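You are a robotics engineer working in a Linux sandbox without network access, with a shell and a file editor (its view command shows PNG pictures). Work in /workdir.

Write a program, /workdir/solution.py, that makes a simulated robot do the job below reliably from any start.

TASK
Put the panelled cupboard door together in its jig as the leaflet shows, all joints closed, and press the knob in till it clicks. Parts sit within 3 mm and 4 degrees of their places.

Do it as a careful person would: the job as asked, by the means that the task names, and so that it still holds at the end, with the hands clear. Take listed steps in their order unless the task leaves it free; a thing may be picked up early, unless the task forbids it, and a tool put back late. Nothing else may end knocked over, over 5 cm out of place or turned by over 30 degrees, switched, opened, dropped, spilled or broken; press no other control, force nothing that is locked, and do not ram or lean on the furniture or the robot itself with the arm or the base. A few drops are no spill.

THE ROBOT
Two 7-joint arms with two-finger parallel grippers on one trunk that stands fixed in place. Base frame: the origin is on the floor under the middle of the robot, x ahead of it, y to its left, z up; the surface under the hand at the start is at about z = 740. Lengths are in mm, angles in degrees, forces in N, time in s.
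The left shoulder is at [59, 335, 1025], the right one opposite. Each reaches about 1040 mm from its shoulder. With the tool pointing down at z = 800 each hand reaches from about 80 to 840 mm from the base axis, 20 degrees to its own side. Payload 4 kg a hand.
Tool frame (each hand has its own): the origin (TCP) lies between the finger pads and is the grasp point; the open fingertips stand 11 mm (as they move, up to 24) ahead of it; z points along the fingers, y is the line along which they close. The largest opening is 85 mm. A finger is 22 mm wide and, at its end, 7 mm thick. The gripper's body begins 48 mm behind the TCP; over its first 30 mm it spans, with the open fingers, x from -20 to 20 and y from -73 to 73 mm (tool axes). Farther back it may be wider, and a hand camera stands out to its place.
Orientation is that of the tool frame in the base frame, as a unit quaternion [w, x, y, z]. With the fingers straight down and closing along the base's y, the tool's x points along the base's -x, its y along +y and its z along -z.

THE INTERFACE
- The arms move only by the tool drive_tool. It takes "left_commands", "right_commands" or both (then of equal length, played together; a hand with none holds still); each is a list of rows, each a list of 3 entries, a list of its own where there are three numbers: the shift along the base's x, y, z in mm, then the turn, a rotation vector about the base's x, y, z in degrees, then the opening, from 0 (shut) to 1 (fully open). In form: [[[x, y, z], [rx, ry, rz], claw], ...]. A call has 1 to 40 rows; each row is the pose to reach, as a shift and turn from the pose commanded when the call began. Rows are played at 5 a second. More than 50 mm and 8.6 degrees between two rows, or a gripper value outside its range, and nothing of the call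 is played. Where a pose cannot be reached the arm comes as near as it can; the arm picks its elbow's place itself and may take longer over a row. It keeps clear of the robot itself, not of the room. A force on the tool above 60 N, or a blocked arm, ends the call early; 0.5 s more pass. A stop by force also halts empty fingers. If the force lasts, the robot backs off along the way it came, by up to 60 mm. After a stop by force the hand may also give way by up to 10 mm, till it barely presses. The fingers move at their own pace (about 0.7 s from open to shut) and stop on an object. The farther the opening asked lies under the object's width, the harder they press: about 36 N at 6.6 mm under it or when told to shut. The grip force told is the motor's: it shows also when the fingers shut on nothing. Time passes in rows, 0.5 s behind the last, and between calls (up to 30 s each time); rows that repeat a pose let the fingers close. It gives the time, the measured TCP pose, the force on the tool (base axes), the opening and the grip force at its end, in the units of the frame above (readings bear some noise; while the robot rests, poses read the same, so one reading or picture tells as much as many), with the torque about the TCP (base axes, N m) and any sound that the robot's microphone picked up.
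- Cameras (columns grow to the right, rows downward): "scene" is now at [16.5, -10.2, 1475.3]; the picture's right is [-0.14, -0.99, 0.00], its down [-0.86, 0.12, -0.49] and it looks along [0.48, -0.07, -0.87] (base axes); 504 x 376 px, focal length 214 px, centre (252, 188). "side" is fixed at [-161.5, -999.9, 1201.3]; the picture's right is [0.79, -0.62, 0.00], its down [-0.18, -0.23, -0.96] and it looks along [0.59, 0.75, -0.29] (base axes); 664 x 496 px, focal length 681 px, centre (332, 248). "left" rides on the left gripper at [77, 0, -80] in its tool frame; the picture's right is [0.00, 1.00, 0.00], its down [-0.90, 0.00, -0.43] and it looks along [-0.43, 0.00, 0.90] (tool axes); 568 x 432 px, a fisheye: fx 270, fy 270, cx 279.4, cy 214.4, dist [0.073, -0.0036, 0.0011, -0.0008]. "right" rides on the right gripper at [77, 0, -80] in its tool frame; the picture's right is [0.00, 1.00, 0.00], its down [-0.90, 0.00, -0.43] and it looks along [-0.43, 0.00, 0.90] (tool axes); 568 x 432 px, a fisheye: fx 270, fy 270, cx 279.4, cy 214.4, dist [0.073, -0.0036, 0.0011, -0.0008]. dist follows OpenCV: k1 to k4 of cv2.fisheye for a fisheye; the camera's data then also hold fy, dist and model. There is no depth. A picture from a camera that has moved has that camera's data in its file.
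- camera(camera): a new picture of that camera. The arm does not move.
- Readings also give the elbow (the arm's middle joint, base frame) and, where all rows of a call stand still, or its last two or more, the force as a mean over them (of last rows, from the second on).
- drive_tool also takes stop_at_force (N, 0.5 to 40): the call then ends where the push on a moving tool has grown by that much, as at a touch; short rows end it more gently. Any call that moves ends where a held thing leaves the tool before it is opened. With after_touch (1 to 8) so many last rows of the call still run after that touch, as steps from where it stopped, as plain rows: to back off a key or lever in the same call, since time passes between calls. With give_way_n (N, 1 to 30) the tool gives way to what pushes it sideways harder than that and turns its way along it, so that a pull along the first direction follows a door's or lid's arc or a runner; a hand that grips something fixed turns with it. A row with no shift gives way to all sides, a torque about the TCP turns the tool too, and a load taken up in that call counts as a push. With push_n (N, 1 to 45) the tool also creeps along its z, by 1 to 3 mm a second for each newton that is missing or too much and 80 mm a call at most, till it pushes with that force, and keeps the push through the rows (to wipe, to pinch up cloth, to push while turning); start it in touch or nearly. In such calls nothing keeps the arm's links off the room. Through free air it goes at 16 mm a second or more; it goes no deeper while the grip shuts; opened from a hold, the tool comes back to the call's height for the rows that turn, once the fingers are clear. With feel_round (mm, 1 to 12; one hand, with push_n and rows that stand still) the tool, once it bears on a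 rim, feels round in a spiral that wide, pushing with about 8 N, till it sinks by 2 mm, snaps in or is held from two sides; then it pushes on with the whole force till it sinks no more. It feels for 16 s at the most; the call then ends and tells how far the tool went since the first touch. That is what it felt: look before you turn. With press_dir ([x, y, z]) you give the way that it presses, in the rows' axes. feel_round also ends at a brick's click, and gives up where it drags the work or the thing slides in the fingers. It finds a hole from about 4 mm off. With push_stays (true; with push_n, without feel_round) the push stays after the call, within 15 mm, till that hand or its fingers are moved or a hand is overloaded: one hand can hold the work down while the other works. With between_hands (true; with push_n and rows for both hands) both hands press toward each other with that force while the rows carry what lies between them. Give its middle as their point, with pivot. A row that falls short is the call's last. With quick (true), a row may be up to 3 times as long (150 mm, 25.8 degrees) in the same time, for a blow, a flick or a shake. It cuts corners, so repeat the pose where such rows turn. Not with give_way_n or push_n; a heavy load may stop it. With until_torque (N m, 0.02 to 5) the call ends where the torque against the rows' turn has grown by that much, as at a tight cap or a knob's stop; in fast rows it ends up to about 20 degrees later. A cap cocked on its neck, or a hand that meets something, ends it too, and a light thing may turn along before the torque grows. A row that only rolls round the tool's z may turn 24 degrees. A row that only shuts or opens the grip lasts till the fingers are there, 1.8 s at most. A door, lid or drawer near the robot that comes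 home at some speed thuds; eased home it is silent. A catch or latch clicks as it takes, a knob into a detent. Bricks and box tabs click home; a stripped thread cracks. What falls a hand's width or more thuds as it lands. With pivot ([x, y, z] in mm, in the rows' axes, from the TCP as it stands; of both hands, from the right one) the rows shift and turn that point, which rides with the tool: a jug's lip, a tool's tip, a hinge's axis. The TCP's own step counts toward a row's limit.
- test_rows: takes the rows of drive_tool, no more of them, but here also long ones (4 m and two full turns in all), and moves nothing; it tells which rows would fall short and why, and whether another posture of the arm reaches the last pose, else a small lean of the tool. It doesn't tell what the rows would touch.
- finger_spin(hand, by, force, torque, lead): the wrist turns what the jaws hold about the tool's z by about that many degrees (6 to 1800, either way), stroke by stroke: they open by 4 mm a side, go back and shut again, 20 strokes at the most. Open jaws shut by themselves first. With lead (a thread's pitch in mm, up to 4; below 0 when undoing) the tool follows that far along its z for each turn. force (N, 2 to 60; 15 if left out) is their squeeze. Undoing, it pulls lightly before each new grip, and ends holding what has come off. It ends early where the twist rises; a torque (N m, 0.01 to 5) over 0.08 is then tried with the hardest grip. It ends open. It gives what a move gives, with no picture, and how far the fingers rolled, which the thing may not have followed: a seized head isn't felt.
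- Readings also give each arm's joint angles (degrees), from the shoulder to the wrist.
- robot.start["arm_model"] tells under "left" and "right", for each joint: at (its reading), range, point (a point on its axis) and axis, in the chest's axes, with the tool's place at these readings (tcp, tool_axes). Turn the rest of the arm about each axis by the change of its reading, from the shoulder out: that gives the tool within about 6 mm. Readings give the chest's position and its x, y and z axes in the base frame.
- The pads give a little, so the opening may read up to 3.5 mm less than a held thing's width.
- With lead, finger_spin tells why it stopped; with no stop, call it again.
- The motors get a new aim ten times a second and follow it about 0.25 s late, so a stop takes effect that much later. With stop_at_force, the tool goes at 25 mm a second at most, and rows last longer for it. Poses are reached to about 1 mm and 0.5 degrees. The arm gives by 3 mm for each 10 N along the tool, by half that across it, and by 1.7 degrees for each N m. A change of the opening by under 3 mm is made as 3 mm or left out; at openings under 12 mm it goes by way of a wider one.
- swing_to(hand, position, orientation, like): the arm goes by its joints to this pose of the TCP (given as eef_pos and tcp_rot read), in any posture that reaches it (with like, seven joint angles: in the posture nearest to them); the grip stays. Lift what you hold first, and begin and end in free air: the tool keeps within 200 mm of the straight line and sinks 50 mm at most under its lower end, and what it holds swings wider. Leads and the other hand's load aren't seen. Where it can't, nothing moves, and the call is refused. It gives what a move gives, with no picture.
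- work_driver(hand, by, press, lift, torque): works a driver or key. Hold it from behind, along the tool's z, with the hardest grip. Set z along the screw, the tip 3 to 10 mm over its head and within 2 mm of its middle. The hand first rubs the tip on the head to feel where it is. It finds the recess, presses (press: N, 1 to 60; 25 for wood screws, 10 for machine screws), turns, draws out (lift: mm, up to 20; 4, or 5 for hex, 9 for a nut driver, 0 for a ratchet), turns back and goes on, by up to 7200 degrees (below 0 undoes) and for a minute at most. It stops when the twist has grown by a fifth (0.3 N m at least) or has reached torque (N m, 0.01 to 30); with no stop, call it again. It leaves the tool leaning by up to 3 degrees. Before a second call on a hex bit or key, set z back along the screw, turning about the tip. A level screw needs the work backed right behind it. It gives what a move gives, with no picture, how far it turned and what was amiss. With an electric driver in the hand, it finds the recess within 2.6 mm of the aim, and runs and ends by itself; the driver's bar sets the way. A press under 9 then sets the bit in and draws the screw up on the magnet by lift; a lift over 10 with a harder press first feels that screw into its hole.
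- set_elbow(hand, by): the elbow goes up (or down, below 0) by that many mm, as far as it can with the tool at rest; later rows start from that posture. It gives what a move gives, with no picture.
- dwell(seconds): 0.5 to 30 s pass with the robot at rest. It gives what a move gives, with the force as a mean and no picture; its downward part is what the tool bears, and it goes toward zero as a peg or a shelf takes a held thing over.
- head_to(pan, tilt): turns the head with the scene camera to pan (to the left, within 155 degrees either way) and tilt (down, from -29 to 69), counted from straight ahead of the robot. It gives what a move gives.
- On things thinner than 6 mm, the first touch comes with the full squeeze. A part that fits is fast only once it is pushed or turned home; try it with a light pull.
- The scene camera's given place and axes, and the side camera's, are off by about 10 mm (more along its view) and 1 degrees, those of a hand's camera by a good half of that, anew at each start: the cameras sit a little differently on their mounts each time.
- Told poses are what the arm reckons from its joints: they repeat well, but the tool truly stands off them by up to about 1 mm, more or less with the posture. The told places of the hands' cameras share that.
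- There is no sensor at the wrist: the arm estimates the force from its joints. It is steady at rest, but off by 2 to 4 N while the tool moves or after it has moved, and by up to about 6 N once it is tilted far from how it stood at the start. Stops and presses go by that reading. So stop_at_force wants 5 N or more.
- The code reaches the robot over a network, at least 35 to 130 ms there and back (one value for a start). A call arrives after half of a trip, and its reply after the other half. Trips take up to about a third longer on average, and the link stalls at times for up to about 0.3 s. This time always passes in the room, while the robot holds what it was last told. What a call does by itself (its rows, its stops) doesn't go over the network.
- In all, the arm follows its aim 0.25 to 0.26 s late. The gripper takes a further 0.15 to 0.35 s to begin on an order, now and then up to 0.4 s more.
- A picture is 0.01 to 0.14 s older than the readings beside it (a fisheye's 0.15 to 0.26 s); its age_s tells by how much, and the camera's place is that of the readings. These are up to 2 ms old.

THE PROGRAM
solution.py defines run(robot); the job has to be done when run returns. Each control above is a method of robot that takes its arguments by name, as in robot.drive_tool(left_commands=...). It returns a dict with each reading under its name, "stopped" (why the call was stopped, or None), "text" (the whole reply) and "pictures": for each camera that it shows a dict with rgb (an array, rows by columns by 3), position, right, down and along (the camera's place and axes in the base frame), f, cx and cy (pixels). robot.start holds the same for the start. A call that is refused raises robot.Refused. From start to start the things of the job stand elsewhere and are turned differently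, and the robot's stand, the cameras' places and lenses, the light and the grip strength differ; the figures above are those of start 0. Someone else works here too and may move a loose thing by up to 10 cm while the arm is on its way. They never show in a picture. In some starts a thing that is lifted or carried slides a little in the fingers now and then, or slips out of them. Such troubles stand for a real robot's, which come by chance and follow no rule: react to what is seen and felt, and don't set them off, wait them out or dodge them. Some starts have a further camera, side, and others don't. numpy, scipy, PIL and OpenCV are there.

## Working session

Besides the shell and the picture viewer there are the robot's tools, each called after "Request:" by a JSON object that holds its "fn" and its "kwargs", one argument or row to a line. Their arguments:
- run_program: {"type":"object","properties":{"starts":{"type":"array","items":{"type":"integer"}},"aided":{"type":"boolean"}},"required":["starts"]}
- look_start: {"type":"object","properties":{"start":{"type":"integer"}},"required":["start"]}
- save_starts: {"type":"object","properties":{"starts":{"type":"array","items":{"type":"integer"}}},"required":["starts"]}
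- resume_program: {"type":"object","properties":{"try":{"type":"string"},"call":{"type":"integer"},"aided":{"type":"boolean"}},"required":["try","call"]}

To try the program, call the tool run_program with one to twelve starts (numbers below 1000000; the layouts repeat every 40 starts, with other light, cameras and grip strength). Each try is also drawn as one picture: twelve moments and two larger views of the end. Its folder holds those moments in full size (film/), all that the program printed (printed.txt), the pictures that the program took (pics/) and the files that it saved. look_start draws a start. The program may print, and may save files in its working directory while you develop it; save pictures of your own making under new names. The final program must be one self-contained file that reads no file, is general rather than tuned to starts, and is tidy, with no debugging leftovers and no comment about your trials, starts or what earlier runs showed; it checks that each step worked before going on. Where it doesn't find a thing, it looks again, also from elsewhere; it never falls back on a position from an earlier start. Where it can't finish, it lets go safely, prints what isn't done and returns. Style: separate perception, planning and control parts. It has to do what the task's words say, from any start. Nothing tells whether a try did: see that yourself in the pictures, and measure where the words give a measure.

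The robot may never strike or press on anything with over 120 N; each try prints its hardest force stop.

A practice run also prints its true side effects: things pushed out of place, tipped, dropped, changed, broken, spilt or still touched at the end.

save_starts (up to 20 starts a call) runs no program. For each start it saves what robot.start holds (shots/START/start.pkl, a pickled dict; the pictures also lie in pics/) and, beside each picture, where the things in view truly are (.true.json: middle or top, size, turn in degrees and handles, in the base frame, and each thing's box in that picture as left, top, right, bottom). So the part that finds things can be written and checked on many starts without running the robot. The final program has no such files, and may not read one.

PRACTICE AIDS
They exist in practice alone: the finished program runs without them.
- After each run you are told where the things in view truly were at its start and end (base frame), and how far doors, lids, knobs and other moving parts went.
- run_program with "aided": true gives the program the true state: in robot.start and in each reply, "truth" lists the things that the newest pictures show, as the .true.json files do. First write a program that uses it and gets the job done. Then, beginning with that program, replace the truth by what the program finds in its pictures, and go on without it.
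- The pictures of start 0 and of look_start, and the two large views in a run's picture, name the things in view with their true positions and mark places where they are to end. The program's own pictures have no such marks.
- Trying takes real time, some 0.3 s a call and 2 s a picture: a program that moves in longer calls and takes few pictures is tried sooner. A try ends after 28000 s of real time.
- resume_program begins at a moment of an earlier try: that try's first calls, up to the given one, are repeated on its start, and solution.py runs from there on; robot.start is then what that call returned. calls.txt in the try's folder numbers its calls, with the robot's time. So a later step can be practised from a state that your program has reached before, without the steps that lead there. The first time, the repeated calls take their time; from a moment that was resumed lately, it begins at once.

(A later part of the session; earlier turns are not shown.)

```bash
cd /workdir; sed -n 430,851p src/p3_planning.py
```

```text
    elif kind.endswith("stile"):
        places = [(0, 0.0), (-30, 0.4), (30, 0.4), (-72, 1.0), (72, 1.0)]
        basic, copies = bar_grips(places, (0, -20, 20, -40, 40), 0), HALF_TURNS[:2]
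    else:
        places = [(12, 0.0), (-12, 0.0), (32, 0.4), (-32, 0.4), (44, 1.2), (-44, 1.2)]
        basic, copies = bar_grips(places, (0, -15, 15, -30, 30, -45, 45, -55, 55), 45), HALF_TURNS[:2]
    return [Grip(copy @ grip.T @ flip, grip.width, grip.cost, grip.rough) for grip in basic
            for copy in copies for flip in (HALF_TURNS[0], HALF_TURNS[3])]


# ---- The door ----------------------------------------------------------------

class Slot:
    """A place in the door: the part's pose in the jig, its way in, and what guides it there."""

    def __init__(self, name, kind, T, way, travel, mates):
        self.name, self.kind, self.T, self.way, self.travel, self.mates = name, kind, T, way, travel, mates


def door_slots():
    shoulders = PLATE + WIDTH
    top = frame(Y, -X, Z * (shoulders + RAIL_LENGTH + WIDTH / 2))
    rails = ("right rail", "middle rail", "left rail")
    slots = [Slot("bottom stile", "plain stile", frame(-Y, -X, Z * (PLATE + WIDTH / 2)), -Z, JIG_TOP - PLATE, ())]
    for name, place in zip(rails, (-1, 0, 1)):
        T = frame(-Z if place > 0 else Z, -X, (0, place * RAIL_PITCH, shoulders + RAIL_LENGTH / 2))
        slots.append(Slot(name, "end rail" if place else "middle rail", T, -Z, TENON_LENGTH, ("bottom stile",)))
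    for name, place, mates in (("right panel", -1, rails[:2]), ("left panel", 1, rails[1:])):
        T = frame(-Y, -X, (0, place * RAIL_PITCH / 2, shoulders - GROOVE_DEPTH + PANEL_HEIGHT / 2))
        slots.append(Slot(name, "panel", T, -Z, GROOVE_DEPTH + RAIL_LENGTH + TENON_LENGTH, mates))
    slots.append(Slot("top stile", "drilled stile", top, -Z, TENON_LENGTH, rails))
    slots.append(Slot("knob", "knob", shift(apply(top, HOLE_PLACE) - COLLAR * X), X, PIN_TIP - COLLAR, ("top stile",)))
    return {slot.name: slot for slot in slots}


SLOTS = door_slots()
STAGES = [["bottom stile"], ["right rail", "middle rail", "left rail"], ["right panel", "left panel"],
          ["top stile"], ["knob"]]
HOVER = 5.0


def door_play(scene):
    """The jig and the door's parts, set to their true places, with the play that each has there."""
    frees = [Free(scene.jig, (0.001,) * 6)]
    for name, body in scene.door.items():
        body.T = scene.jig.T @ SLOTS[name].T
        foot = shift(np.r_[body.position[:2], BENCH + PLATE])
        frees.append(Free(body, (0.5, 0.5, 0.2, 0.1, 0.4, 0.15 if body.kind.endswith("stile") else 0.7), foot))
    return frees


def seat(slot, jig, door):
    """Where a part belongs, given where the parts that take it truly stand."""
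    if slot.kind == "knob":
        return door["top stile"].T @ inv(SLOTS["top stile"].T) @ slot.T
    T = jig.T @ slot.T
    if not slot.mates:
        return T
    if len(slot.mates) == 1:
        strayed = door[slot.mates[0]].T @ inv(jig.T @ SLOTS[slot.mates[0]].T)
        mortise = T[:3, 3] - Z * RAIL_LENGTH / 2
        return shift((apply(strayed, mortise) - mortise) * (1, 1, 0)) @ T
    mouth = np.array([RAIL_LENGTH / 2 + 8, 0, 0])
    truly = np.array([apply(door[name].T, mouth * np.sign(door[name].T[2, 0])) for name in slot.mates])
    line = truly[-1] - truly[0]
    yaw = signed_angle(jig.T[:3, 1], unit(line * (1, 1, 0)), Z)
    return pose(turn(Z, yaw)[:3, :3] @ T[:3, :3], np.r_[truly.mean(0)[:2], T[2, 3]])


# ---- Taking, passing and placing ---------------------------------------------

LIFT, PANEL_LIFT, RETREAT = 34.0, 50.0, 55.0


class Pick:
    """A way to take a part: the hand, its grip and opening, and how the part stands when gripped."""

    def __init__(self, side, grip, stance, opening, cost):
        self.side, self.grip, self.stance, self.opening, self.cost = side, grip, stance, opening, cost

    def tool(self, part):
        return part.T @ self.stance @ self.grip.T

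    def lift(self, part):
        """Straight up; a standing panel is drawn out along its own height."""
        up = (part.T @ self.stance)[:3, 1]
        return PANEL_LIFT * up * np.sign(up[2]) if part.kind == "panel" and abs(up[2]) > 0.9 else LIFT * Z


def stances(part):
    """Other poses, with their costs, that come to the same or that the part takes up freely."""
    if part.kind == "knob":
        level = turn(X, signed_angle(part.T[:3, 2], Z - part.T[2, 0] * part.T[:3, 0], part.T[:3, 0]))
        return [(level @ roll, 0.0) for roll in KNOB_ROLLS]
    if part.kind == "panel" and abs(part.T[2, 1]) > 0.9:
        foot = -Y * np.sign(part.T[2, 1]) * PANEL_HEIGHT / 2
        return [(about(foot, turn(X, lean)), 0.3 * abs(lean)) for lean in (0, -2, 2, -4, 4)]
    return [(np.eye(4), 0.0)]


def hand_room(poses, gaps, fixed):
    """The clearance of the hand at each of the poses, with its own opening at each."""
    room = np.zeros(len(poses))
    for gap in set(gaps):
        room[gaps == gap] = clearance(poses[gaps == gap], hand_boxes(gap), fixed, 6.0)
    return room


def setbacks_at(part, side, tool):
    """How often this hand has failed to take the part in much this way."""
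    return sum(side == failed and np.less(distance(tool, T), (30, 22)).all() for failed, T in part.setbacks)


def picks(part, fixed, rough=True):
    """All ways to take a part from where it is, the best first."""
    grips = [grip for grip in grips_of(part.kind) if rough or not grip.rough]
    options = [Pick(None, grip, stance, 0, cost + grip.cost) for stance, cost in stances(part) for grip in grips]
    options = [option for option in options if option.tool(part)[2, 2] < -0.25]
    if not options:
        return []
    tools, widths = np.array([o.tool(part) for o in options]), np.array([o.grip.width for o in options])
    lifts = [np.array([shift(1.5 * Z + share * o.lift(part)) for o in options]) @ tools for share in (0, 0.5, 1)]
    efforts = {side: np.maximum(strain(side, tools), strain(side, lifts[-1])) for side in (LEFT, RIGHT)}
    left = np.flatnonzero(np.isfinite(np.minimum(*efforts.values())))
    left = left[hand_room(tools[left], widths[left], fixed) > 1.2]
    found = []
    for spare, extra in ((16, 0.0), (9, 0.8), (6, 2.5)):
        room = np.min([hand_room(poses[left], widths[left] + spare, fixed) for poses in lifts], axis=0)
        for k, gap in zip(left[room > 1.5], room[room > 1.5]):
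            option, cost = options[k], options[k].cost + extra + excess(-gap, -4, 4)
            found += [Pick(side, option.grip, option.stance, min(widths[k] + spare, FULL_GAP),
                           cost + effort[k] + 3 * setbacks_at(part, side, tools[k]))
                      for side, effort in efforts.items() if np.isfinite(effort[k])]
        left = left[room <= 1.5]
    return sorted(found, key=lambda pick: pick.cost)


def release_gap(grip):
    return grip.width + (10 if grip.width < FIELD_WIDTH else 6)


def placing_cost(side, grip, goal, way, travel, fixed):
    """How awkward it is to bring a gripped part to a goal along a way, and to let go there."""
    tool = goal @ grip.T
    if tool[2, 2] > 0.05:
        return np.inf
    coming, leaving = sweep(tool, -way * (travel + HOVER + 6), 25), sweep(tool, -tool[:3, 2] * RETREAT, 28)
    cost = strain(side, np.concatenate([coming, leaving])).max()
    if not np.isfinite(cost):
        return np.inf
    room = min(clearance(coming, hand_boxes(grip.width), fixed).min(),
               clearance(leaving, hand_boxes(release_gap(grip)), fixed).min())
    return cost + excess(-room, -4, 4) + 0.5 * (tool[2, 0] > 0.3) if room > 1.2 else np.inf


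def placings(side, grips, slot, goal, fixed):
    """For each grip that allows it, the least cost of seating the part and the symmetry to use."""
    found = {}
    for grip in grips:
        options = [(placing_cost(side, grip, goal @ symmetry, slot.way, slot.travel, fixed), k)
                   for k, symmetry in enumerate(SYMMETRIES[slot.kind])]
        cost, k = min(options)
        if np.isfinite(cost):
            found[grip] = cost, SYMMETRIES[slot.kind][k]
    return found


class Plan:
    """How a part gets into its slot; with a meeting pose it changes hands there."""

    def __init__(self, part, slot, pick, grip, symmetry, cost, meeting=None):
        self.part, self.slot, self.pick, self.grip = part, slot, pick, grip
        self.symmetry, self.cost, self.meeting = symmetry, cost, meeting

    def delivery(self, jig):
        """The tool pose to which the first hand brings the part."""
        before_slot = shift(-self.slot.way * self.slot.travel) @ jig.T @ self.slot.T @ self.symmetry
        return (before_slot if self.meeting is None else self.meeting) @ self.pick.grip.T


def direct_plans(part, slot, goal, options, fixed):
    plans = []
    for side in (LEFT, RIGHT):
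        mine = [pick for pick in options if pick.side == side]
        ends = placings(side, {pick.grip for pick in mine}, slot, goal, fixed)
        plans += [Plan(part, slot, pick, pick.grip, ends[pick.grip][1], pick.cost + ends[pick.grip][0])
                  for pick in mine if pick.grip in ends]
    return sorted(plans, key=lambda plan: plan.cost)


MEETINGS = np.array([shift(place) @ turn(Z, yaw) @ turn(X, roll)
                     for place in ((-150, 0, 170), (-150, 0, 230), (-200, 0, 260), (-170, 110, 240), (-170, -110, 240))
                     for yaw in range(0, 360, 30) for roll in range(0, 360, 15)])


@lru_cache(maxsize=None)
def hands_apart(first, second):
    """Whether one hand can come to its grip, and the other leave its own, with both on the part."""
    for mover, stayer in ((first, second), (second, first)):
        still = Boxes([Body("hand", stayer.T, hand_shape(round(stayer.width)))])
        if clearance(sweep(mover.T, -mover.T[:3, 2] * RETREAT, 28), hand_boxes(mover.width + 22), still).min() < 8:
            return False
    return True


def handover_plans(part, slot, goal, options, fixed, most=4):
    """Plans in which the other hand takes the part over in the air before the jig."""
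    meetings = shift((goal[0, 3], 0, BENCH)) @ MEETINGS
    grips = [grip for grip in grips_of(part.kind) if not grip.rough and grip.width <= WIDTH]
    ends = {side: placings(side, grips, slot, goal, fixed) for side in (LEFT, RIGHT)}
    pairs = [(pick.cost + 2 * grip.cost + cost, pick, grip, symmetry)
             for pick in options[:120] for grip, (cost, symmetry) in ends[-pick.side].items()]
    plans = []
    for cost, pick, grip, symmetry in sorted(pairs, key=lambda pair: pair[0]):
        if len(plans) >= 3 * most:
            break
        if not hands_apart(pick.grip, grip):
            continue
        giver, taker = meetings @ pick.grip.T, meetings @ grip.T
        spread = pick.side * (wrists(giver) - wrists(taker))[:, 1]
        swing = Rotation.from_matrix(giver[:, :3, :3] @ pick.tool(part)[:3, :3].T).magnitude()
        costs = (strain(pick.side, giver) + strain(-pick.side, taker) + excess(-spread, -380, 120) + 0.3 * swing
                 + excess(giver[:, 2, 2], -0.55, 0.3) + excess(taker[:, 2, 2], -0.55, 0.3) + (meetings[:, 2, 3] - BENCH - 170) / 200)
        for k in np.argsort(costs)[:12]:
            if np.isfinite(costs[k]) and min(
                    clearance([giver[k], taker[k]], hand_boxes(FULL_GAP), fixed).min(),
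                    clearance(meetings[k], part_boxes(part), fixed)[0]) > 22:
                plans.append(Plan(part, slot, pick, grip, symmetry, cost + costs[k] + 1, meetings[k]))
                break
    return sorted(plans, key=lambda plan: plan.cost)[:most]


def plans_for(part, slot, goal, fixed, passing=False):
    """Ways to get a part into its slot, the best first; a stile may change hands, with passing any bar or panel."""
    options = picks(part, fixed, rough=False)
    plans = direct_plans(part, slot, goal, options, fixed)
    if options and part.kind != "knob" and (passing or not plans and part.kind.endswith("stile")):
        plans += handover_plans(part, slot, goal, options, fixed)
    return sorted(plans, key=lambda plan: plan.cost)


def best_pairs(costs):
    """Of all (part, slot) pairs, those that leave like parts their easier slots; the easiest first."""
    def in_all(pair):
        part, slot = pair
        return costs[pair] + sum(cost for (p, s), cost in costs.items()
                                 if s.kind == slot.kind and p is not part and s is not slot)

    return sorted((pair for pair in costs if in_all(pair) <= min(in_all(p) for p in costs if p[1].kind == pair[1].kind)),
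                  key=costs.get)


def engaged(part, slot, jig):
    """Whether a part stands in its slot, home or not."""
    for symmetry in SYMMETRIES[slot.kind]:
        move, spin = step_between(jig.T @ slot.T @ symmetry, part.T)
        short = -move @ slot.way
        if -4 < short < slot.travel - 2 and np.linalg.norm(move + short * slot.way) < 4 and np.linalg.norm(spin) < 12:
            return True
    return False


def press_points(slot, jig):
    """Places on top of a seated part at which it is pressed home."""
    skin = apply(jig.T @ slot.T, SHAPES[slot.kind].skin)
    top = np.r_[skin.mean(0)[:2], skin[:, 2].max()]
    return [top + place * jig.T[:3, 1] for place in ((-70, 70, -70) if slot.kind.endswith("stile") else (0,))]


def pokes(point, jig, rise, fixed):
    """Ways (cost, side, tool pose) to put the shut fingertips on a point from this high above, the best first."""
    found = []
    for side, tilt, flip in itertools.product((LEFT, RIGHT), range(-45, 46, 15), (HALF_TURNS[0], HALF_TURNS[3])):
        tool = pinch(point, -Z, jig.T[:3, 0], tilt, 0) @ flip
        tool = tool @ shift(11 * X * np.sign(tool[2, 0]) * bool(tilt))
        coming = sweep(tool, Z * rise, 25)
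        cost = strain(side, coming).max() + (tilt / 30) ** 2
        if np.isfinite(cost) and clearance(coming, hand_boxes(0), fixed).min() > 2:
            found.append((cost, side, tool))
    return sorted(found, key=lambda way: way[0])


def braces(stile, side, presser, fixed):
    """Ways (cost, side, tool pose) to hold the top stile while the other hand, at this pose, presses the knob."""
    other, opened = Boxes([Body("hand", presser, hand_shape(40))]), hand_boxes(THICKNESS + 16)
    found = []
    for place, tilt, flip in itertools.product(range(-135, 136, 15), range(-60, 61, 15), (HALF_TURNS[0], HALF_TURNS[3])):
        tool = stile.T @ pinch((place, 6, 0), Y, Z, tilt, THICKNESS) @ flip
        coming = sweep(tool, -tool[:3, 2] * RETREAT, 28)
        cost = strain(side, coming).max() + abs(place - HOLE_PLACE[0]) / 40 + (tilt / 50) ** 2
        if np.isfinite(cost) and clearance(coming, opened, other).min() > 10 and clearance(coming, opened, fixed).min() > 3:
            found.append((cost, side, tool))
    return sorted(found, key=lambda way: way[0])


CLAMP_WIDTH = THICKNESS + COLLAR - HEAD_BACK


def clamps(stile, fixed):
    """Ways (cost, side, tool pose) to span the knob's head and the back of its stile with the jaws, the best first."""
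    middle, found = HOLE_PLACE + Z * (CLAMP_WIDTH / 2 - THICKNESS + 0.5), []
    for side, tilt, flip in itertools.product((LEFT, RIGHT), range(-60, 61, 15), (HALF_TURNS[0], HALF_TURNS[3])):
        tool = stile.T @ pinch(middle, Y, Z, tilt, CLAMP_WIDTH) @ shift(9 * Z) @ flip
        coming = sweep(tool, -tool[:3, 2] * RETREAT, 28)
        cost = strain(side, coming).max() + (tilt / 50) ** 2
        if np.isfinite(cost) and clearance(coming, hand_boxes(CLAMP_WIDTH + 18), fixed).min() > 3:
            found.append((cost, side, tool))
    return sorted(found, key=lambda way: way[0])


# ---- Laying a part down where it is handier ----------------------------------

def free_spots(part, jig, fixed):
    """Roomy places on the bench about the jig where the part could lie: a few for each way it may point."""
    rest = KNOB_LYING if part.kind == "knob" else shift(Z * (BENCH + part.shape.boxes[:, 1, 2].max()))
    origin = jig.position * (1, 1, 0)
    places = origin + np.array(list(itertools.product(range(-240, 60, 25), range(-330, 400, 25), [0])))
    spots = []
    for yaw in range(0, 360, 30):
        poses = np.array([shift(place) for place in places]) @ turn(Z, yaw) @ rest
        nearest = places[:, 0] + apply(turn(Z, yaw), part.shape.skin)[:, 0].min()
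        room = clearance(shift(Z * 0.5) @ poses, part_boxes(part), fixed, cap=70)
        worth = room / 35 - (np.linalg.norm(places[:, :2] - (480, 0), axis=1) / 230) ** 2
        worth[(room < 14) | (nearest < origin[0] - BRINK + (60 if part.kind == "knob" else 15))] = -np.inf
        for _ in range(3):
            k = worth.argmax()
            if np.isfinite(worth[k]):
                spots.append((worth[k], poses[k]))
                worth[np.linalg.norm(places - places[k], axis=1) < 110] = -np.inf
    return sorted(spots, key=lambda spot: -spot[0])


def empty_rack_slots(part, scene):
    if part.kind != "panel" or not scene.rack:
        return []
    others = [body for body in scene.loose if body is not part]
    return [(2.0, panel.T) for panel in racked_panels(scene.rack)
            if all(np.linalg.norm(body.position - panel.position) > 45 for body in others)]


def resting_ways(part):
    """The moves of a lying part after which it rests at the same spot: rolled, turned over, or a bar on its edge."""
    if part.kind in ("knob", "panel"):
        return SYMMETRIES[part.kind]
    return HALF_TURNS[:2] + [shift(Z * (WIDTH - THICKNESS) / 2) @ turn(X, angle) for angle in (-90, 90)]


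def layings(part, pick, spot):
    """The poses at a spot in which the part can be laid with this pick's grip, the hand pointing down."""
    poses = [spot @ way for way in resting_ways(part)]
    return [T for T, tool in zip(poses, poses @ pick.grip.T) if tool[2, 2] < -0.5 and abs(tool[2, 1]) < 0.3]


def best_laying(part, options, spot, fixed):
    """The pick, and the part's pose at the spot, with which it is laid there most easily."""
    best, tried = (np.inf, None, None), 0
    for pick in options:
        if pick.cost >= best[0] or tried >= 30:
            break
        poses = layings(part, pick, spot)
        tried += bool(poses)
        for T in poses:
            cost = pick.cost + placing_cost(pick.side, pick.grip, shift(Z) @ T, -Z, 20, fixed)
            if cost < best[0]:
                best = (cost, pick, T)
    return best


def shifts_for(part, options, scene, onward, bound=np.inf):
    """Ways (cost, pick, new pose) to lay a part where the rest, as onward(pose) tells it, costs less than the bound."""
    others = [body for body in scene.obstacles(part) if body is not scene.bench]
    fixed, found = Boxes(scene.obstacles(part)), []
    for worth, spot in empty_rack_slots(part, scene) + free_spots(part, scene.jig, Boxes(others)):
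        cost, pick, goal = best_laying(part, options, spot, fixed)
        rest = onward(goal) if pick else np.inf
        if rest < bound:
            found.append((cost - worth + 2 * rest, pick, goal))
            if len(found) >= 8 and min(option[0] for option in found) < options[0].cost + 1:
                break
    return sorted(found, key=lambda option: option[0])


# ---- Pushing a part that cannot be gripped -----------------------------------

SHOVE = 34.0


def shoving_ways(part, scene):
    """The level directions (cost, direction) in which a part is free to slide to a handier place, the best first."""
    others = Boxes(body for body in scene.obstacles(part) if body is not scene.bench)
    fixed, found = Boxes(scene.obstacles(part)), []
    for heading in range(0, 360, 20):
        way = turn(Z, heading)[:3, 0]
        path = sweep(shift(Z) @ part.T, SHOVE * way, 8)
        room = clearance(path, part_boxes(part), others, 40)
        nearest = apply(path[-1], part.shape.skin)[:, 0].min() - scene.jig.position[0]
        if room.min() > min(room[0], 3) - 1.5 and nearest > 50 - BRINK:
            cost = min([pick.cost for pick in picks(part.at(path[-1]), fixed)[:1]] + [8.0])
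            found.append((cost + (room[0] - room[-1]) / 12, way))
    return sorted(found, key=lambda option: option[0])


def shoves(part, scene):
    """Ways (cost, side, tool pose, direction) to set the shut fingertips behind a part and push it, the best first."""
    fixed, own, fingers = Boxes(scene.obstacles(part)), part_boxes(part, part.T), hand_boxes(0)
    top, found = apply(part.T, part.shape.skin)[:, 2].max(), []
    leans = [np.eye(4)] + [turn(axis, angle) for axis in (X, Y) for angle in (-20, 20, -40, 40)]
    for worth, way in shoving_ways(part, scene)[:8]:
        heights = [height for height in BENCH + np.array([3, PLATE + 2, RACK_TOP + 3, JIG_TOP + 3]) if height < top - 8]
        for height, roll, lean in itertools.product(heights, range(0, 360, 90), leans):
            tool = frame(way, -Z) @ lean @ turn(Z, roll)
            corners = apply(tool, [(x, y, fingertip(0)) for x in span(11) for y in span(7.5)])
            tool = shift(np.r_[part.position[:2], height] - np.r_[corners.mean(0)[:2], corners[:, 2].min()]) @ tool
            behind = sweep(tool, -way * (part.shape.radius + 40), 2.5)
            tool = behind[np.argmax(clearance(behind, fingers, own, 5) > 3)]
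            path = np.concatenate([sweep(tool, Z * RETREAT, 14), sweep(tool, way * (SHOVE + 3), 14)])
            room = min(clearance(path, fingers, fixed, 6).min(), clearance(path[:5], fingers, own, 6).min())
            if room > 1.5:
                cost = worth + (height - BENCH) / 15 + (1 - lean[2, 2]) * 4 + excess(-room, -5, 4)
                found += [(cost + strain(side, path).max() + 3 * setbacks_at(part, side, tool), side, tool, way)
                          for side in (LEFT, RIGHT)]
    return sorted((option for option in found if np.isfinite(option[0])), key=lambda option: option[0])
```

```bash
cd /workdir; cat src/p4_control.py
```

```text
# =============================================================================
# Control
# =============================================================================

class Refusal(Trouble):
    """The robot would not make a move."""


class Slip(Trouble):
    """A part has left the fingers."""


class Rig:
    """The robot's two hands and their latest readings."""

    def __init__(self, robot):
        self.robot = robot
        self.hands = {side: Hand(self, side) for side in (LEFT, RIGHT)}
        self.at_rest, self.clicks = False, 0
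        self.read(robot.start)
        chest = pose(np.transpose(robot.start["chest axes"]), robot.start["chest position"])
        for hand in self.hands.values():
            hand.chain, hand.aim = Chain(robot.start["arm_model"][hand.name], chest, hand.T), hand.T

    def read(self, reply):
        for hand in self.hands.values():
            hand.read(reply)

    def call(self, control, **arguments):
        try:
            reply = getattr(self.robot, control)(**arguments)
        except self.robot.Refused as refusal:
            raise Refusal(f"{control} was refused: {refusal}") from refusal
        if "left_eef_pos" in reply:
            self.read(reply)
            self.at_rest = control == "dwell"
            self.clicks += any(sound in str(reply.get("heard")) for sound in ("click", "snap"))
        return reply

    def rest(self):
        if not self.at_rest:
            self.call("dwell", seconds=0.5)


def limb(start, end, radius):
    return obstacle("hand", frame(X + 0.01 * Y, end - start, start), span(radius), span(radius),
                    (-radius / 2, np.linalg.norm(end - start) + radius / 2))


class Hand:
    """One arm with its gripper and camera, and the part that it holds.

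    T is the tool's pose as read, aim the pose last asked of it, held the load's pose in the tool.
    """

    def __init__(self, rig, side):
        self.rig, self.side, self.name = rig, side, "left" if side == LEFT else "right"
        self.lens, self.claw = Lens(), 1.0
        self.chain = self.aim = self.load = self.grip = self.held = None

    @property
    def other(self):
        return self.rig.hands[-self.side]

    @property
    def free(self):
        return self.claw > 0

    def read(self, reply):
        w, x, y, z = reply[self.name + "_tcp_rot"]
        self.T = pose(Rotation.from_quat([x, y, z, w]).as_matrix(), reply[self.name + "_eef_pos"])
        self.gap = min(reply[self.name + "_finger_gap"], FULL_GAP)
        self.force = np.array(reply[self.name + "_contact_force"], float)
        self.joints = np.array(reply[self.name + "_joint angles"], float)
        self.elbow = np.array(reply[self.name + "_elbow"], float)
        if self.load:
            self.load.T = self.T @ self.held

    def gripper(self, T, own_view=False):
        return Body("hand", T, hand_shape(round(self.gap), own_view))

    def bodies(self, own_view=False):
        return [self.gripper(self.T, own_view), limb(wrists(self.T), self.elbow, 46),
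                limb(self.elbow, shoulder(self.side), 48)]

    def boxes(self):
        """The gripper and its load, in the tool's frame."""
        return Boxes([self.gripper(np.eye(4))] + ([self.load.at(self.held)] if self.load else []))

    def tool_for(self, T):
        """The tool pose that puts the held part at T."""
        return T @ inv(self.held)

    def look(self):
        self.rig.rest()
        picture = self.rig.call("camera", camera=self.name)["pictures"][self.name]
        return View(picture, self.lens, self.bodies(own_view=True) + self.other.bodies())

    # ---- Moves ----

    def rows(self, poses):
        steps = [step_between(self.aim, T) for T in poses]
        return {self.name + "_commands": [[move.tolist(), spin.tolist(), self.claw] for move, spin in steps]}

    def reaches(self, poses):
        return "fall short" not in self.rig.call("test_rows", **self.rows(poses))["text"]

    def move(self, goal, control, **arguments):
        """Call a control that takes this hand to a goal; tells why it stopped early, if it did."""
        stopped = self.rig.call(control, **arguments)["stopped"]
        if stopped and "stop_at_force" in arguments:
            way = step_between(self.aim, goal)[0]
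            share = step_between(self.aim, self.T)[0] @ way / (way @ way + 1e-9)
            self.aim = between(self.aim, goal, [share])[0]
        else:
            self.aim = self.T if stopped or distance(self.T, goal)[0] > 15 else goal
        if self.load and self.gap < 2:
            part, self.load = self.load, None
            raise Slip(f"the {part.kind} slipped out of the {self.name} hand")
        return stopped

    def play(self, poses, **options):
        return self.move(poses[-1], "drive_tool", **self.rows(poses), **options)

    def check_arrival(self, stopped, goal):
        length, angle = distance(self.T, goal)
        if stopped or length > 8 or angle > 4:
            raise Trouble(f"the {self.name} hand did not get through ({stopped or 'it fell short'})")

    def go(self, goal):
        """Go straight through free air."""
        self.check_arrival(self.play(along_path([self.aim, goal], 25, 5)), goal)

    def go_by(self, vector):
        self.go(shift(vector) @ self.aim)

    def back_off(self):
        self.go_by(-RETREAT * self.aim[:3, 2])

    def swing(self, goal, posture):
        """Go to a pose by the joints; tells whether the robot would."""
        x, y, z, w = Rotation.from_matrix(goal[:3, :3]).as_quat().tolist()
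        try:
            stopped = self.move(goal, "swing_to", hand=self.name, position=goal[:3, 3].tolist(),
                                orientation=[w, x, y, z], like=posture.tolist())
        except Refusal:
            return False
        self.check_arrival(stopped, goal)
        return True

    def feel(self, goal, force=8.0):
        """Go straight toward a pose till the push has grown by this force; tells whether it has."""
        rows = along_path([self.aim, goal], 4.0, 2.0)
        return any(self.play(piece, stop_at_force=force) for piece in np.array_split(rows, -(-len(rows) // 40)))

    def ease_to(self, goal, force=10.0):
        """Go to a pose by feel; tells whether the way was free.  The force is coarse, so one stop is not believed."""
        return any(not self.feel(goal, force) or distance(self.T, goal)[0] < 3 for _ in range(2))

    def press_till_click(self, way, most=28.0):
        """Push on step by step, while the other hand holds its place against it, till a click or this force."""
        holder, clicks = self.other, self.rig.clicks
        stand, start, force, aim = holder.T, self.T, self.force, holder.aim
        for _ in range(24):
            strayed = step_between(start, self.T)[0]
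            goal = shift(1.5 * way - 0.7 * (strayed - way * (strayed @ way))) @ self.aim
            stopped = self.with_other(goal, shift(np.clip(step_between(holder.T, stand)[0], -3, 3)) @ holder.aim)
            if stopped or self.rig.clicks > clicks or (force - self.force) @ way > most or self.gap < 2:
                break
        self.with_other(self.T, aim)

    def with_other(self, goal, others_goal):
        """Make a short step with both hands at once."""
        stopped = self.rig.call("drive_tool", **self.rows([goal] * 3), **self.other.rows([others_goal] * 3))["stopped"]
        self.aim, self.other.aim = (self.T, self.other.T) if stopped else (goal, others_goal)
        return stopped

    # ---- Fingers ----

    def open(self, gap):
        self.load = None
        if not (self.free and abs(gap - self.gap) < 3):
            self.claw = float(min(gap, FULL_GAP) / FULL_GAP)
            self.play([self.aim] * 4)

    def shut(self, width):
        """Shut the fingers; tells whether they stopped on something this wide."""
        self.claw = 0.0
        self.play([self.aim] * 5)
        return -4.0 < self.gap - width < 2.5

    def let_go(self):
        self.open(release_gap(self.grip))
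        self.back_off()

    def carry(self, part, grip):
        """From now on the part rides with this hand, centred and squared up by the pads."""
        held = inv(self.T) @ part.T @ grip.T
        squared = frame(np.cross(Y, held[:3, 2]), held[:3, 2] * (1, 0, 1), held[:3, 3] * (1, 0, 1))
        self.load, self.grip, self.held = part, grip, squared @ inv(grip.T)
        part.T = self.T @ self.held


class Pilot:
    """Takes the hands through free air, clear of the scene and of each other."""

    def __init__(self, rig, scene):
        self.rig, self.scene, self.random = rig, scene, np.random.default_rng(0)

    def try_travel(self, hand, goal, then=(), later=None, persist=False):
        """Go to the goal, if there is a clear way, in a posture that reaches the further poses and suits a later one."""
        carried, other, laden = hand.boxes(), hand.other.bodies(), hand.load is not None
        fixed = Boxes(self.scene.obstacles(hand.load) + other + TRUNK)
        if clearance(goal, carried, fixed)[0] < 1:
            return False
        if hand.other.free and clearance([goal, *then], carried, Boxes(other)).min() < 20:
            return False
        gate = way_out(hand.side, goal, carried, fixed)
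        choices = best_postures(hand.side, [gate, goal, *then], hand.joints, laden, later)
        airway = Airway(hand.chain, carried, fixed, laden, self.random)
        choices = [q for q in choices if airway.clear(q[None], lambda tools: -20)[0]][:4]
        out = way_out(hand.side, hand.aim, carried, fixed)
        if choices and out is not hand.aim and hand.reaches([out]):
            hand.go(out)
        brinks = [self.scene.jig.position[0] - BRINK + 70, None] if laden else [None]
        attempts = [(posture, brink, 12) for brink in brinks for posture in choices]
        for posture, brink, rounds in attempts + [(posture, None, 150) for posture in choices[:2 * persist]]:
            stops = airway.find(hand.joints, posture, brink, rounds)
            if stops and self.fly(hand, airway, stops, gate) and (gate is goal and not then or hand.reaches([goal, *then])):
                if gate is not goal:
                    hand.go(goal)
                return True
        return False

    def fly(self, hand, airway, stops, goal, halvings=2):
        """Swing through the postures to the goal; a swing that is too wide, or refused with a load, is halved."""
        for a, b in zip(stops, stops[1:]):
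            T = goal if b is stops[-1] else hand.chain.forward(b[None])[0][0]
            if airway.bulges(a, b):
                arrived = self.fly(hand, airway, [a, halfway(a, b), b], T, halvings)
            else:
                arrived = hand.swing(T, b) or airway.laden and halvings and self.fly(
                    hand, airway, [a, halfway(a, b), b], T, halvings - 1)
            if not arrived:
                return False
        return True

    def reach(self, hand, goal, then=(), later=None):
        """As try_travel; failing that, with the other hand out of the way, and an empty one by way of home."""
        if self.try_travel(hand, goal, then, later):
            return True
        if hand.other.free:
            self.park(hand.other)
        return (self.try_travel(hand, goal, then, later, persist=True)
                or not hand.load and self.park(hand) and self.try_travel(hand, goal, then, later))

    def travel(self, hand, goal, then=()):
        if not self.reach(hand, goal, then):
            raise Trouble(f"the {hand.name} hand finds no way to {goal[:3, 3].round()}")

    def approach(self, ways, gap, start_of):
        """Bring a free hand to the start of the first of these (cost, side, tool pose, ...) ways that it gets to."""
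        tried = []
        for _, side, tool, *rest in ways:
            if len(tried) < 5 and all(side != other or distance(tool, T)[1] > 22 for other, T in tried):
                tried.append((side, tool))
                hand = self.rig.hands[side]
                hand.open(gap)
                if self.reach(hand, start_of(tool), [tool]):
                    return hand, tool, *rest
        raise Trouble("no hand gets to its place")

    def park(self, hand):
        return distance(hand.T, home(hand.side))[0] < 20 or self.try_travel(hand, home(hand.side), persist=True)

    def view_of(self, points, toward, away, hands=None, cone=40, reserved=()):
        """A list with one view of the points from about this direction and distance; empty if none is had.

        Whichever free hand is best placed takes it; it stays clear of the reserved bodies.
        """
        posts = []
        for hand in [hand for hand in hands or self.rig.hands.values() if hand.free]:
            busy = [] if hand.other.free else hand.other.bodies()
            fixed = Boxes(self.scene.obstacles() + busy + list(reserved) + TRUNK)
            posts += [(cost, hand.side, T) for cost, T in viewpoints(
                hand.side, hand.T, points, toward, away, self.scene.things() + busy[:1], fixed, cone)]
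        for _, side, T in sorted(posts, key=lambda post: post[0])[:6]:
            hand = self.rig.hands[side]
            hand.open(FULL_GAP)
            if self.try_travel(hand, T) or hand.other.free and self.park(hand.other) and self.try_travel(hand, T):
                return [hand.look()]
        return []
```

```bash
cd /workdir; sed -n 1,300p src/p5_job.py
```

```text
# =============================================================================
# The job
# =============================================================================

FAMILIES = ("stile", "rail", "panel", "knob")


class Scout:
    """Looks round with the hand cameras and keeps the scene true to the bench."""

    def __init__(self, rig, scene, pilot):
        self.rig, self.scene, self.pilot = rig, scene, pilot
        self.lost, self.searched, self.fixtures = [], [], []

    def tour(self, poses_of):
        views = []
        for hand in sorted(self.rig.hands.values(), key=lambda hand: -distance(hand.T, home(hand.side))[0]):
            if hand.free:
                self.pilot.park(hand.other)
                hand.open(FULL_GAP)
                views += [hand.look() for T in poses_of(hand.side) if self.pilot.try_travel(hand, T)]
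        return views

    def get_bearings(self):
        """Find the jig, calibrate the cameras on it, then find all the rest."""
        scene, lenses = self.scene, [hand.lens for hand in self.rig.hands.values()]
        scene.clutter = [obstacle("unseen", shift(Z * BENCH), (200, 1200), span(900), (0, 150))]
        views = []
        for move in (0 * X, 70 * X, -70 * X):
            views += self.tour(lambda side: [shift(move) @ T for T in survey_poses(side)])
            for lens in lenses:
                balance(lens, [view for view in views if view.lens is lens])
            jig = find_jig(views)
            if jig:
                scene.clutter = [obstacle("unseen", jig.T, (-400, 400), span(900), (0, 50)),
                                 obstacle("unseen", jig.T, (-60, 400), (-400, -180), (0, 135))]
                close = self.tour(lambda side: calibration_poses(side, jig))
                if calibrate(close + nearest_views(views, jig, [], 4), jig, lenses) > 0.7:
                    scene.jig = jig
                    find_furniture(views + close, scene)
                    return self.take_stock(views + close)
        raise Trouble("the jig was not found")

    def lacking(self, family):
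        """How many parts of a family are neither in the door nor known on the bench."""
        known = self.scene.loose + list(self.scene.door.values())
        return sum(slot.kind.endswith(family) for slot in SLOTS.values()) - sum(b.kind.endswith(family) for b in known)

    def take_stock(self, views=None):
        """Find every loose part, with more and more views while any is lacking."""
        scene = self.scene
        views = views or self.tour(survey_poses)
        gone = [part for part in scene.loose if not self.still_there(views, part)]
        scene.loose = [part for part in scene.loose if part not in gone]
        self.lost, self.searched = gone + self.lost, []
        self.find_parts(views)
        self.find_strays(views)
        for x, y, azimuth in ((130, -290, -50), (120, 0, 0), (60, 330, 30), (-170, -300, -30), (-150, 0, 0), (-150, 380, 30)):
            if any(self.lacking(family) for family in FAMILIES):
                for turned_by in (-45, 45):
                    views += self.pilot.view_of(apply(scene.jig.T, (x, y, 10)), bearing(azimuth + turned_by, 62), 270)
                self.find_parts(views)
        self.find_strays(views)
        self.lost = [part for part in self.lost if self.lacking(part.kind.split()[-1])]
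        self.fixtures = self.fixtures or scene.clutter
        self.identify(views)

    def still_there(self, views, part):
        twin = part.at(part.T)
        match = locate(views, twin, self.scene.things(part), looseness(part), reach=0)
        return match > SURE and distance(twin.T, part.T)[0] < 4

    def find_parts(self, views):
        scene = self.scene
        for panel in racked_panels(scene.rack) if scene.rack else []:
            taken = any(np.linalg.norm(body.position - panel.position) < 30 for body in scene.loose)
            if self.lacking("panel") and not taken and locate(views, panel, scene.things(), RACKED) > 0.5:
                scene.loose.append(panel)
        tall = [body for body in scene.things() if body.kind == "panel" or body in scene.door.values()]
        level = Slice(views, BENCH + 16, tall)
        wood = level.oak * unexplained(scene, 3)
        for family in ("stile", "rail"):
            if self.lacking(family):
                scene.loose += find_bars(views, wood, family, self.lacking(family), scene.things())
        scene.clutter = find_clutter(level, scene)
        for place in knob_places(level, unexplained(scene, 3))[:3]:
            if self.lacking("knob") and self.unsearched("blot", place, 20):
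                close = [view for azimuth in (-50, 50) for view in self.pilot.view_of(place, bearing(azimuth, 58), 165)]
                knob = likeliest(close or views, knob_guesses(place), scene.things())
                scene.loose += [knob] if knob else []
        scene.clutter = find_clutter(level, scene)

    def unsearched(self, what, place, apart):
        """Tells, once only, that this place has not been searched for this."""
        new = all(what != other or np.linalg.norm((place - there)[:2]) > apart for other, there in self.searched)
        self.searched += [(what, place)] * new
        return new

    def find_strays(self, views):
        """Look closely for lacking parts where they were last known, and wherever something new lies."""
        scene = self.scene
        for family in FAMILIES:
            new = [body for body in scene.clutter if all(outside(body.position + Z, old) > 0 for old in self.fixtures)]
            for body in [part for part in self.lost if part.kind.endswith(family)] + new[:4]:
                place = np.r_[body.position[:2], BENCH + 25]
                if self.lacking(family) and self.unsearched(family, place, 50):
                    for azimuth, elevation in ((0, 45), (-75, 42), (-150, 70), (150, 70), (75, 42)):
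                        views += self.pilot.view_of(place, bearing(azimuth, elevation), 170 + SHAPES[family].radius / 2)
                    part = find_stray(views, family, place, scene.things(), self.fixtures)
                    if part:
                        scene.loose.append(part)
                        scene.clutter = find_clutter(Slice(views, BENCH + 16, scene.things()), scene)

    def identify(self, views):
        """Look at the edges of unknown stiles and rails till their grooves tell what they are."""
        scene = self.scene
        bars = [body for body in scene.loose if body.kind in ("stile", "rail")]
        signs = {bar: {side: groove_sign(views, bar, side, scene.things()) for side in (1, -1)} for bar in bars}
        edges = sorted(itertools.product(bars, (1, -1)), key=lambda edge: self.awkwardness(*edge))
        for bar, side in edges + edges:
            self.name_bars(views, signs)
            normal = side * bar.T[:3, 1]
            if bar.kind in ("stile", "rail") and not signs[bar][side] and normal[2] > -0.5:
                points = edge_face(bar, side, (-5, 0, 5))[::3].reshape(-1, 3) + 0.5 * normal
                near = self.pilot.view_of(points, normal + 0.7 * Z, 185, cone=48)
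                if near:
                    views = near + views
                    locate(views, bar, scene.things(), looseness(bar), reach=0)
                    signs[bar][side] = groove_sign(views, bar, side, scene.things())
        self.name_bars(views, signs)

    @staticmethod
    def awkwardness(bar, side):
        normal = side * bar.T[:3, 1]
        return np.linalg.norm((bar.position + 200 * normal - (350, 0, 0))[:2]) - 400 * normal[2]

    def name_bars(self, views, signs):
        """Give each bar whose edges are known well enough its kind, with its y toward its groove."""
        scene = self.scene
        for bar, sign in list(signs.items()) * 2:
            if bar.kind == "rail" and (sum(sign.values()) == 2 or not self.lacking("end rail")):
                kind = "middle rail"
            elif bar.kind == "rail" and sign[1] != sign[-1] and (-1 in sign.values() or not self.lacking("middle rail")):
                kind = "end rail"
            elif bar.kind == "stile" and sign[1] != sign[-1]:
                kind = "plain stile"
            else:
                continue
            T = bar.T @ turn(Z, 180 * (sign[1] < sign[-1]))
            if bar.kind == "stile":
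                ways = [(hole_sign(views, bar.at(T @ way), scene.things(bar)), T @ way) for way in HALF_TURNS[::2]]
                seen, drilled = max(ways, key=lambda way: way[0])
                if self.lacking("drilled stile") and (seen > 0 or not self.lacking("plain stile")):
                    kind, T = "drilled stile", drilled
                elif not self.lacking("plain stile"):
                    continue
            bar.kind, bar.shape, bar.T = kind, SHAPES[kind], T

    def check_place(self, part, views):
        """See that a loose part lies where it is thought to, and mend its pose."""
        before, racked = part.T, looseness(part) is RACKED
        match = locate(views, part, self.scene.things(), looseness(part), reach=0 if racked else 16)
        found = match > (0.25 if racked else SURE) and distance(before, part.T)[0] < 8
        if racked or not found:
            part.T = before
        if not found:
            raise Trouble(f"the {part.kind} is not where it should be")

    def measure_load(self, hand, views, roughly=True):
        """Fit the held part, and the door with it, to the views; the part may have slid between the pads."""
        part, things = hand.load, self.scene.things()
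        spread = np.array((4, 0.6, 4, 0.4, 3, 0.4) if roughly else (0.7, 0.5, 0.7, 0.3, 0.5, 0.3))
        sliding = np.array((1, 0.1, 1, 0.1, 1, 0.1))
        if part.kind == "knob":
            spread, sliding = spread + (0, 0, 0, 2, 5 if roughly else 2, 2), 1.0
        free, others = Free(part, spread, hand.T), door_play(self.scene)
        if roughly:
            refit(views, free, others, things, sliding)
        else:
            fit(views, [free] + others, things)
        if free.match < 0.35:
            part.T = hand.T @ hand.held
            raise Trouble(f"the {part.kind} cannot be made out in the hand")
        hand.held = inv(hand.T) @ part.T

    def looks_home(self, views, part, slot):
        """Whether the views show the part at its seat."""
        others = door_play(self.scene)
        part.T = goal = self.scene.jig.T @ slot.T
        spread = np.array((0.6, 0.6, 0.6, 0.3, 0.4, 0.4))
        free = Free(part, spread + 3 * np.r_[np.abs(slot.way), 0, 0, 0])
        refit(views, free, others, self.scene.things())
        shortfall = np.abs((apply(part.T, part.shape.skin) - apply(goal, part.shape.skin)) @ slot.way).max()
        part.T = goal
        return free.match > (0.6 if part.kind.endswith(("stile", "rail")) else 0.42) and shortfall < 1.8


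class Porter:
    """Takes parts up, passes them from hand to hand and lays them down."""

    def __init__(self, rig, scene, pilot, scout):
        self.rig, self.scene, self.pilot, self.scout = rig, scene, pilot, scout

    def reach_for(self, part, ways):
        """Bring a hand over the part for the first of these (pick, tool pose to carry it to) that it gets to."""
        earlier = len(part.setbacks)
        for (pick, later), setbacks in [(way, setbacks_at(part, way[0].side, way[0].tool(part))) for way in ways]:
            hand, tool = self.rig.hands[pick.side], pick.tool(part)
            if setbacks_at(part, hand.side, tool) == setbacks and len(part.setbacks) < earlier + 4:
                part.setbacks.append((hand.side, tool))
                above = shift(pick.lift(part)) @ tool
                hand.open(pick.opening)
                if self.pilot.reach(hand, within_reach(hand.side, shift(30 * Z) @ above), [above, tool], later):
                    return pick
        raise Trouble(f"no hand gets to the {part.kind}")

    def take(self, part, ways):
        """Grip a part in one of these ways and lift it; gives the pick."""
        pick = self.reach_for(part, ways)
        hand = self.rig.hands[pick.side]
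        self.scout.check_place(part, [hand.look()])
        tool, lift = pick.tool(part), pick.lift(part)
        hand.go(shift(lift) @ tool)
        if not hand.ease_to(tool):
            hand.go(shift(lift) @ tool)
            raise Trouble(f"the fingers met something at the {part.kind}")
        if not hand.shut(pick.grip.width):
            hand.open(pick.opening)
            hand.go(shift(lift) @ tool)
            raise Trouble(f"the fingers did not shut on the {part.kind}")
        part.T, part.setbacks = part.T @ pick.stance, []
        hand.carry(part, pick.grip)
        hand.go_by(lift)
        return pick

    def lay_down(self, hand, goal):
        part, tool = hand.load, hand.tool_for(goal)
        self.pilot.travel(hand, shift(30 * Z) @ tool, [tool])
        for _ in range(2):
            if not hand.feel(shift(-Z) @ tool, 6) or distance(hand.T, tool)[0] < 6:
                break
        hand.let_go()
        part.T = goal
        self.scout.check_place(part, [hand.look()])

    def shove(self, part):
        """Push a part that cannot be gripped to where it has more room; tells whether there was a way."""
        ways = shoves(part, self.scene)
        if ways:
            hand, tool, way = self.pilot.approach(ways, 1.0, lambda T: shift(RETREAT * Z) @ T)
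            part.setbacks.append((hand.side, tool))
            self.scout.check_place(part, [hand.look()])
            if hand.ease_to(tool, 8):
                hand.ease_to(shift(way * (SHOVE + 3)) @ tool, 7)
                hand.go_by(-3 * way)
            hand.go(shift(RETREAT * Z) @ hand.aim)
            self.scout.take_stock()
        return bool(ways)

    def free_hands(self):
        """Lay down whatever the hands hold, and open them."""
        for hand in self.rig.hands.values():
            if hand.load:
                holding = [Pick(hand.side, Grip(inv(hand.held), hand.grip.width, 0), np.eye(4), 0, 0)]
                for _, _, goal in shifts_for(hand.load, holding, self.scene, lambda moved: 0.0)[:3]:
                    with suppress(Trouble):
                        self.lay_down(hand, goal)
                    if not hand.load:
                        break
            if hand.load:
                hand.feel(shift(Z * (BENCH - hand.T[2, 3])) @ hand.aim, 8)
                hand.let_go()
            if not hand.free:
                hand.open(hand.gap + 20)

    def hand_over(self, giver, plan):
        taker, part = giver.other, plan.part
        self.pilot.travel(giver, giver.tool_for(plan.meeting))
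        self.scout.measure_load(giver, [giver.look()])
        taker.open(plan.grip.width + 22)
        tool = part.T @ plan.grip.T
        self.pilot.travel(taker, tool @ shift(-Z * RETREAT), [tool])
        self.scout.measure_load(giver, [giver.look(), taker.look()])
        tool = part.T @ plan.grip.T
        taker.go(tool @ shift(-Z * 40))
        if not taker.ease_to(tool) or not taker.shut(plan.grip.width):
            taker.open(plan.grip.width + 22)
            taker.go(tool @ shift(-Z * RETREAT))
            raise Trouble(f"the {part.kind} could not be passed over")
        taker.carry(part, plan.grip)
        giver.open(giver.grip.width + 22)
        giver.back_off()
        return taker


class Fitter:
    """Puts the part that a hand holds into its slot."""
```

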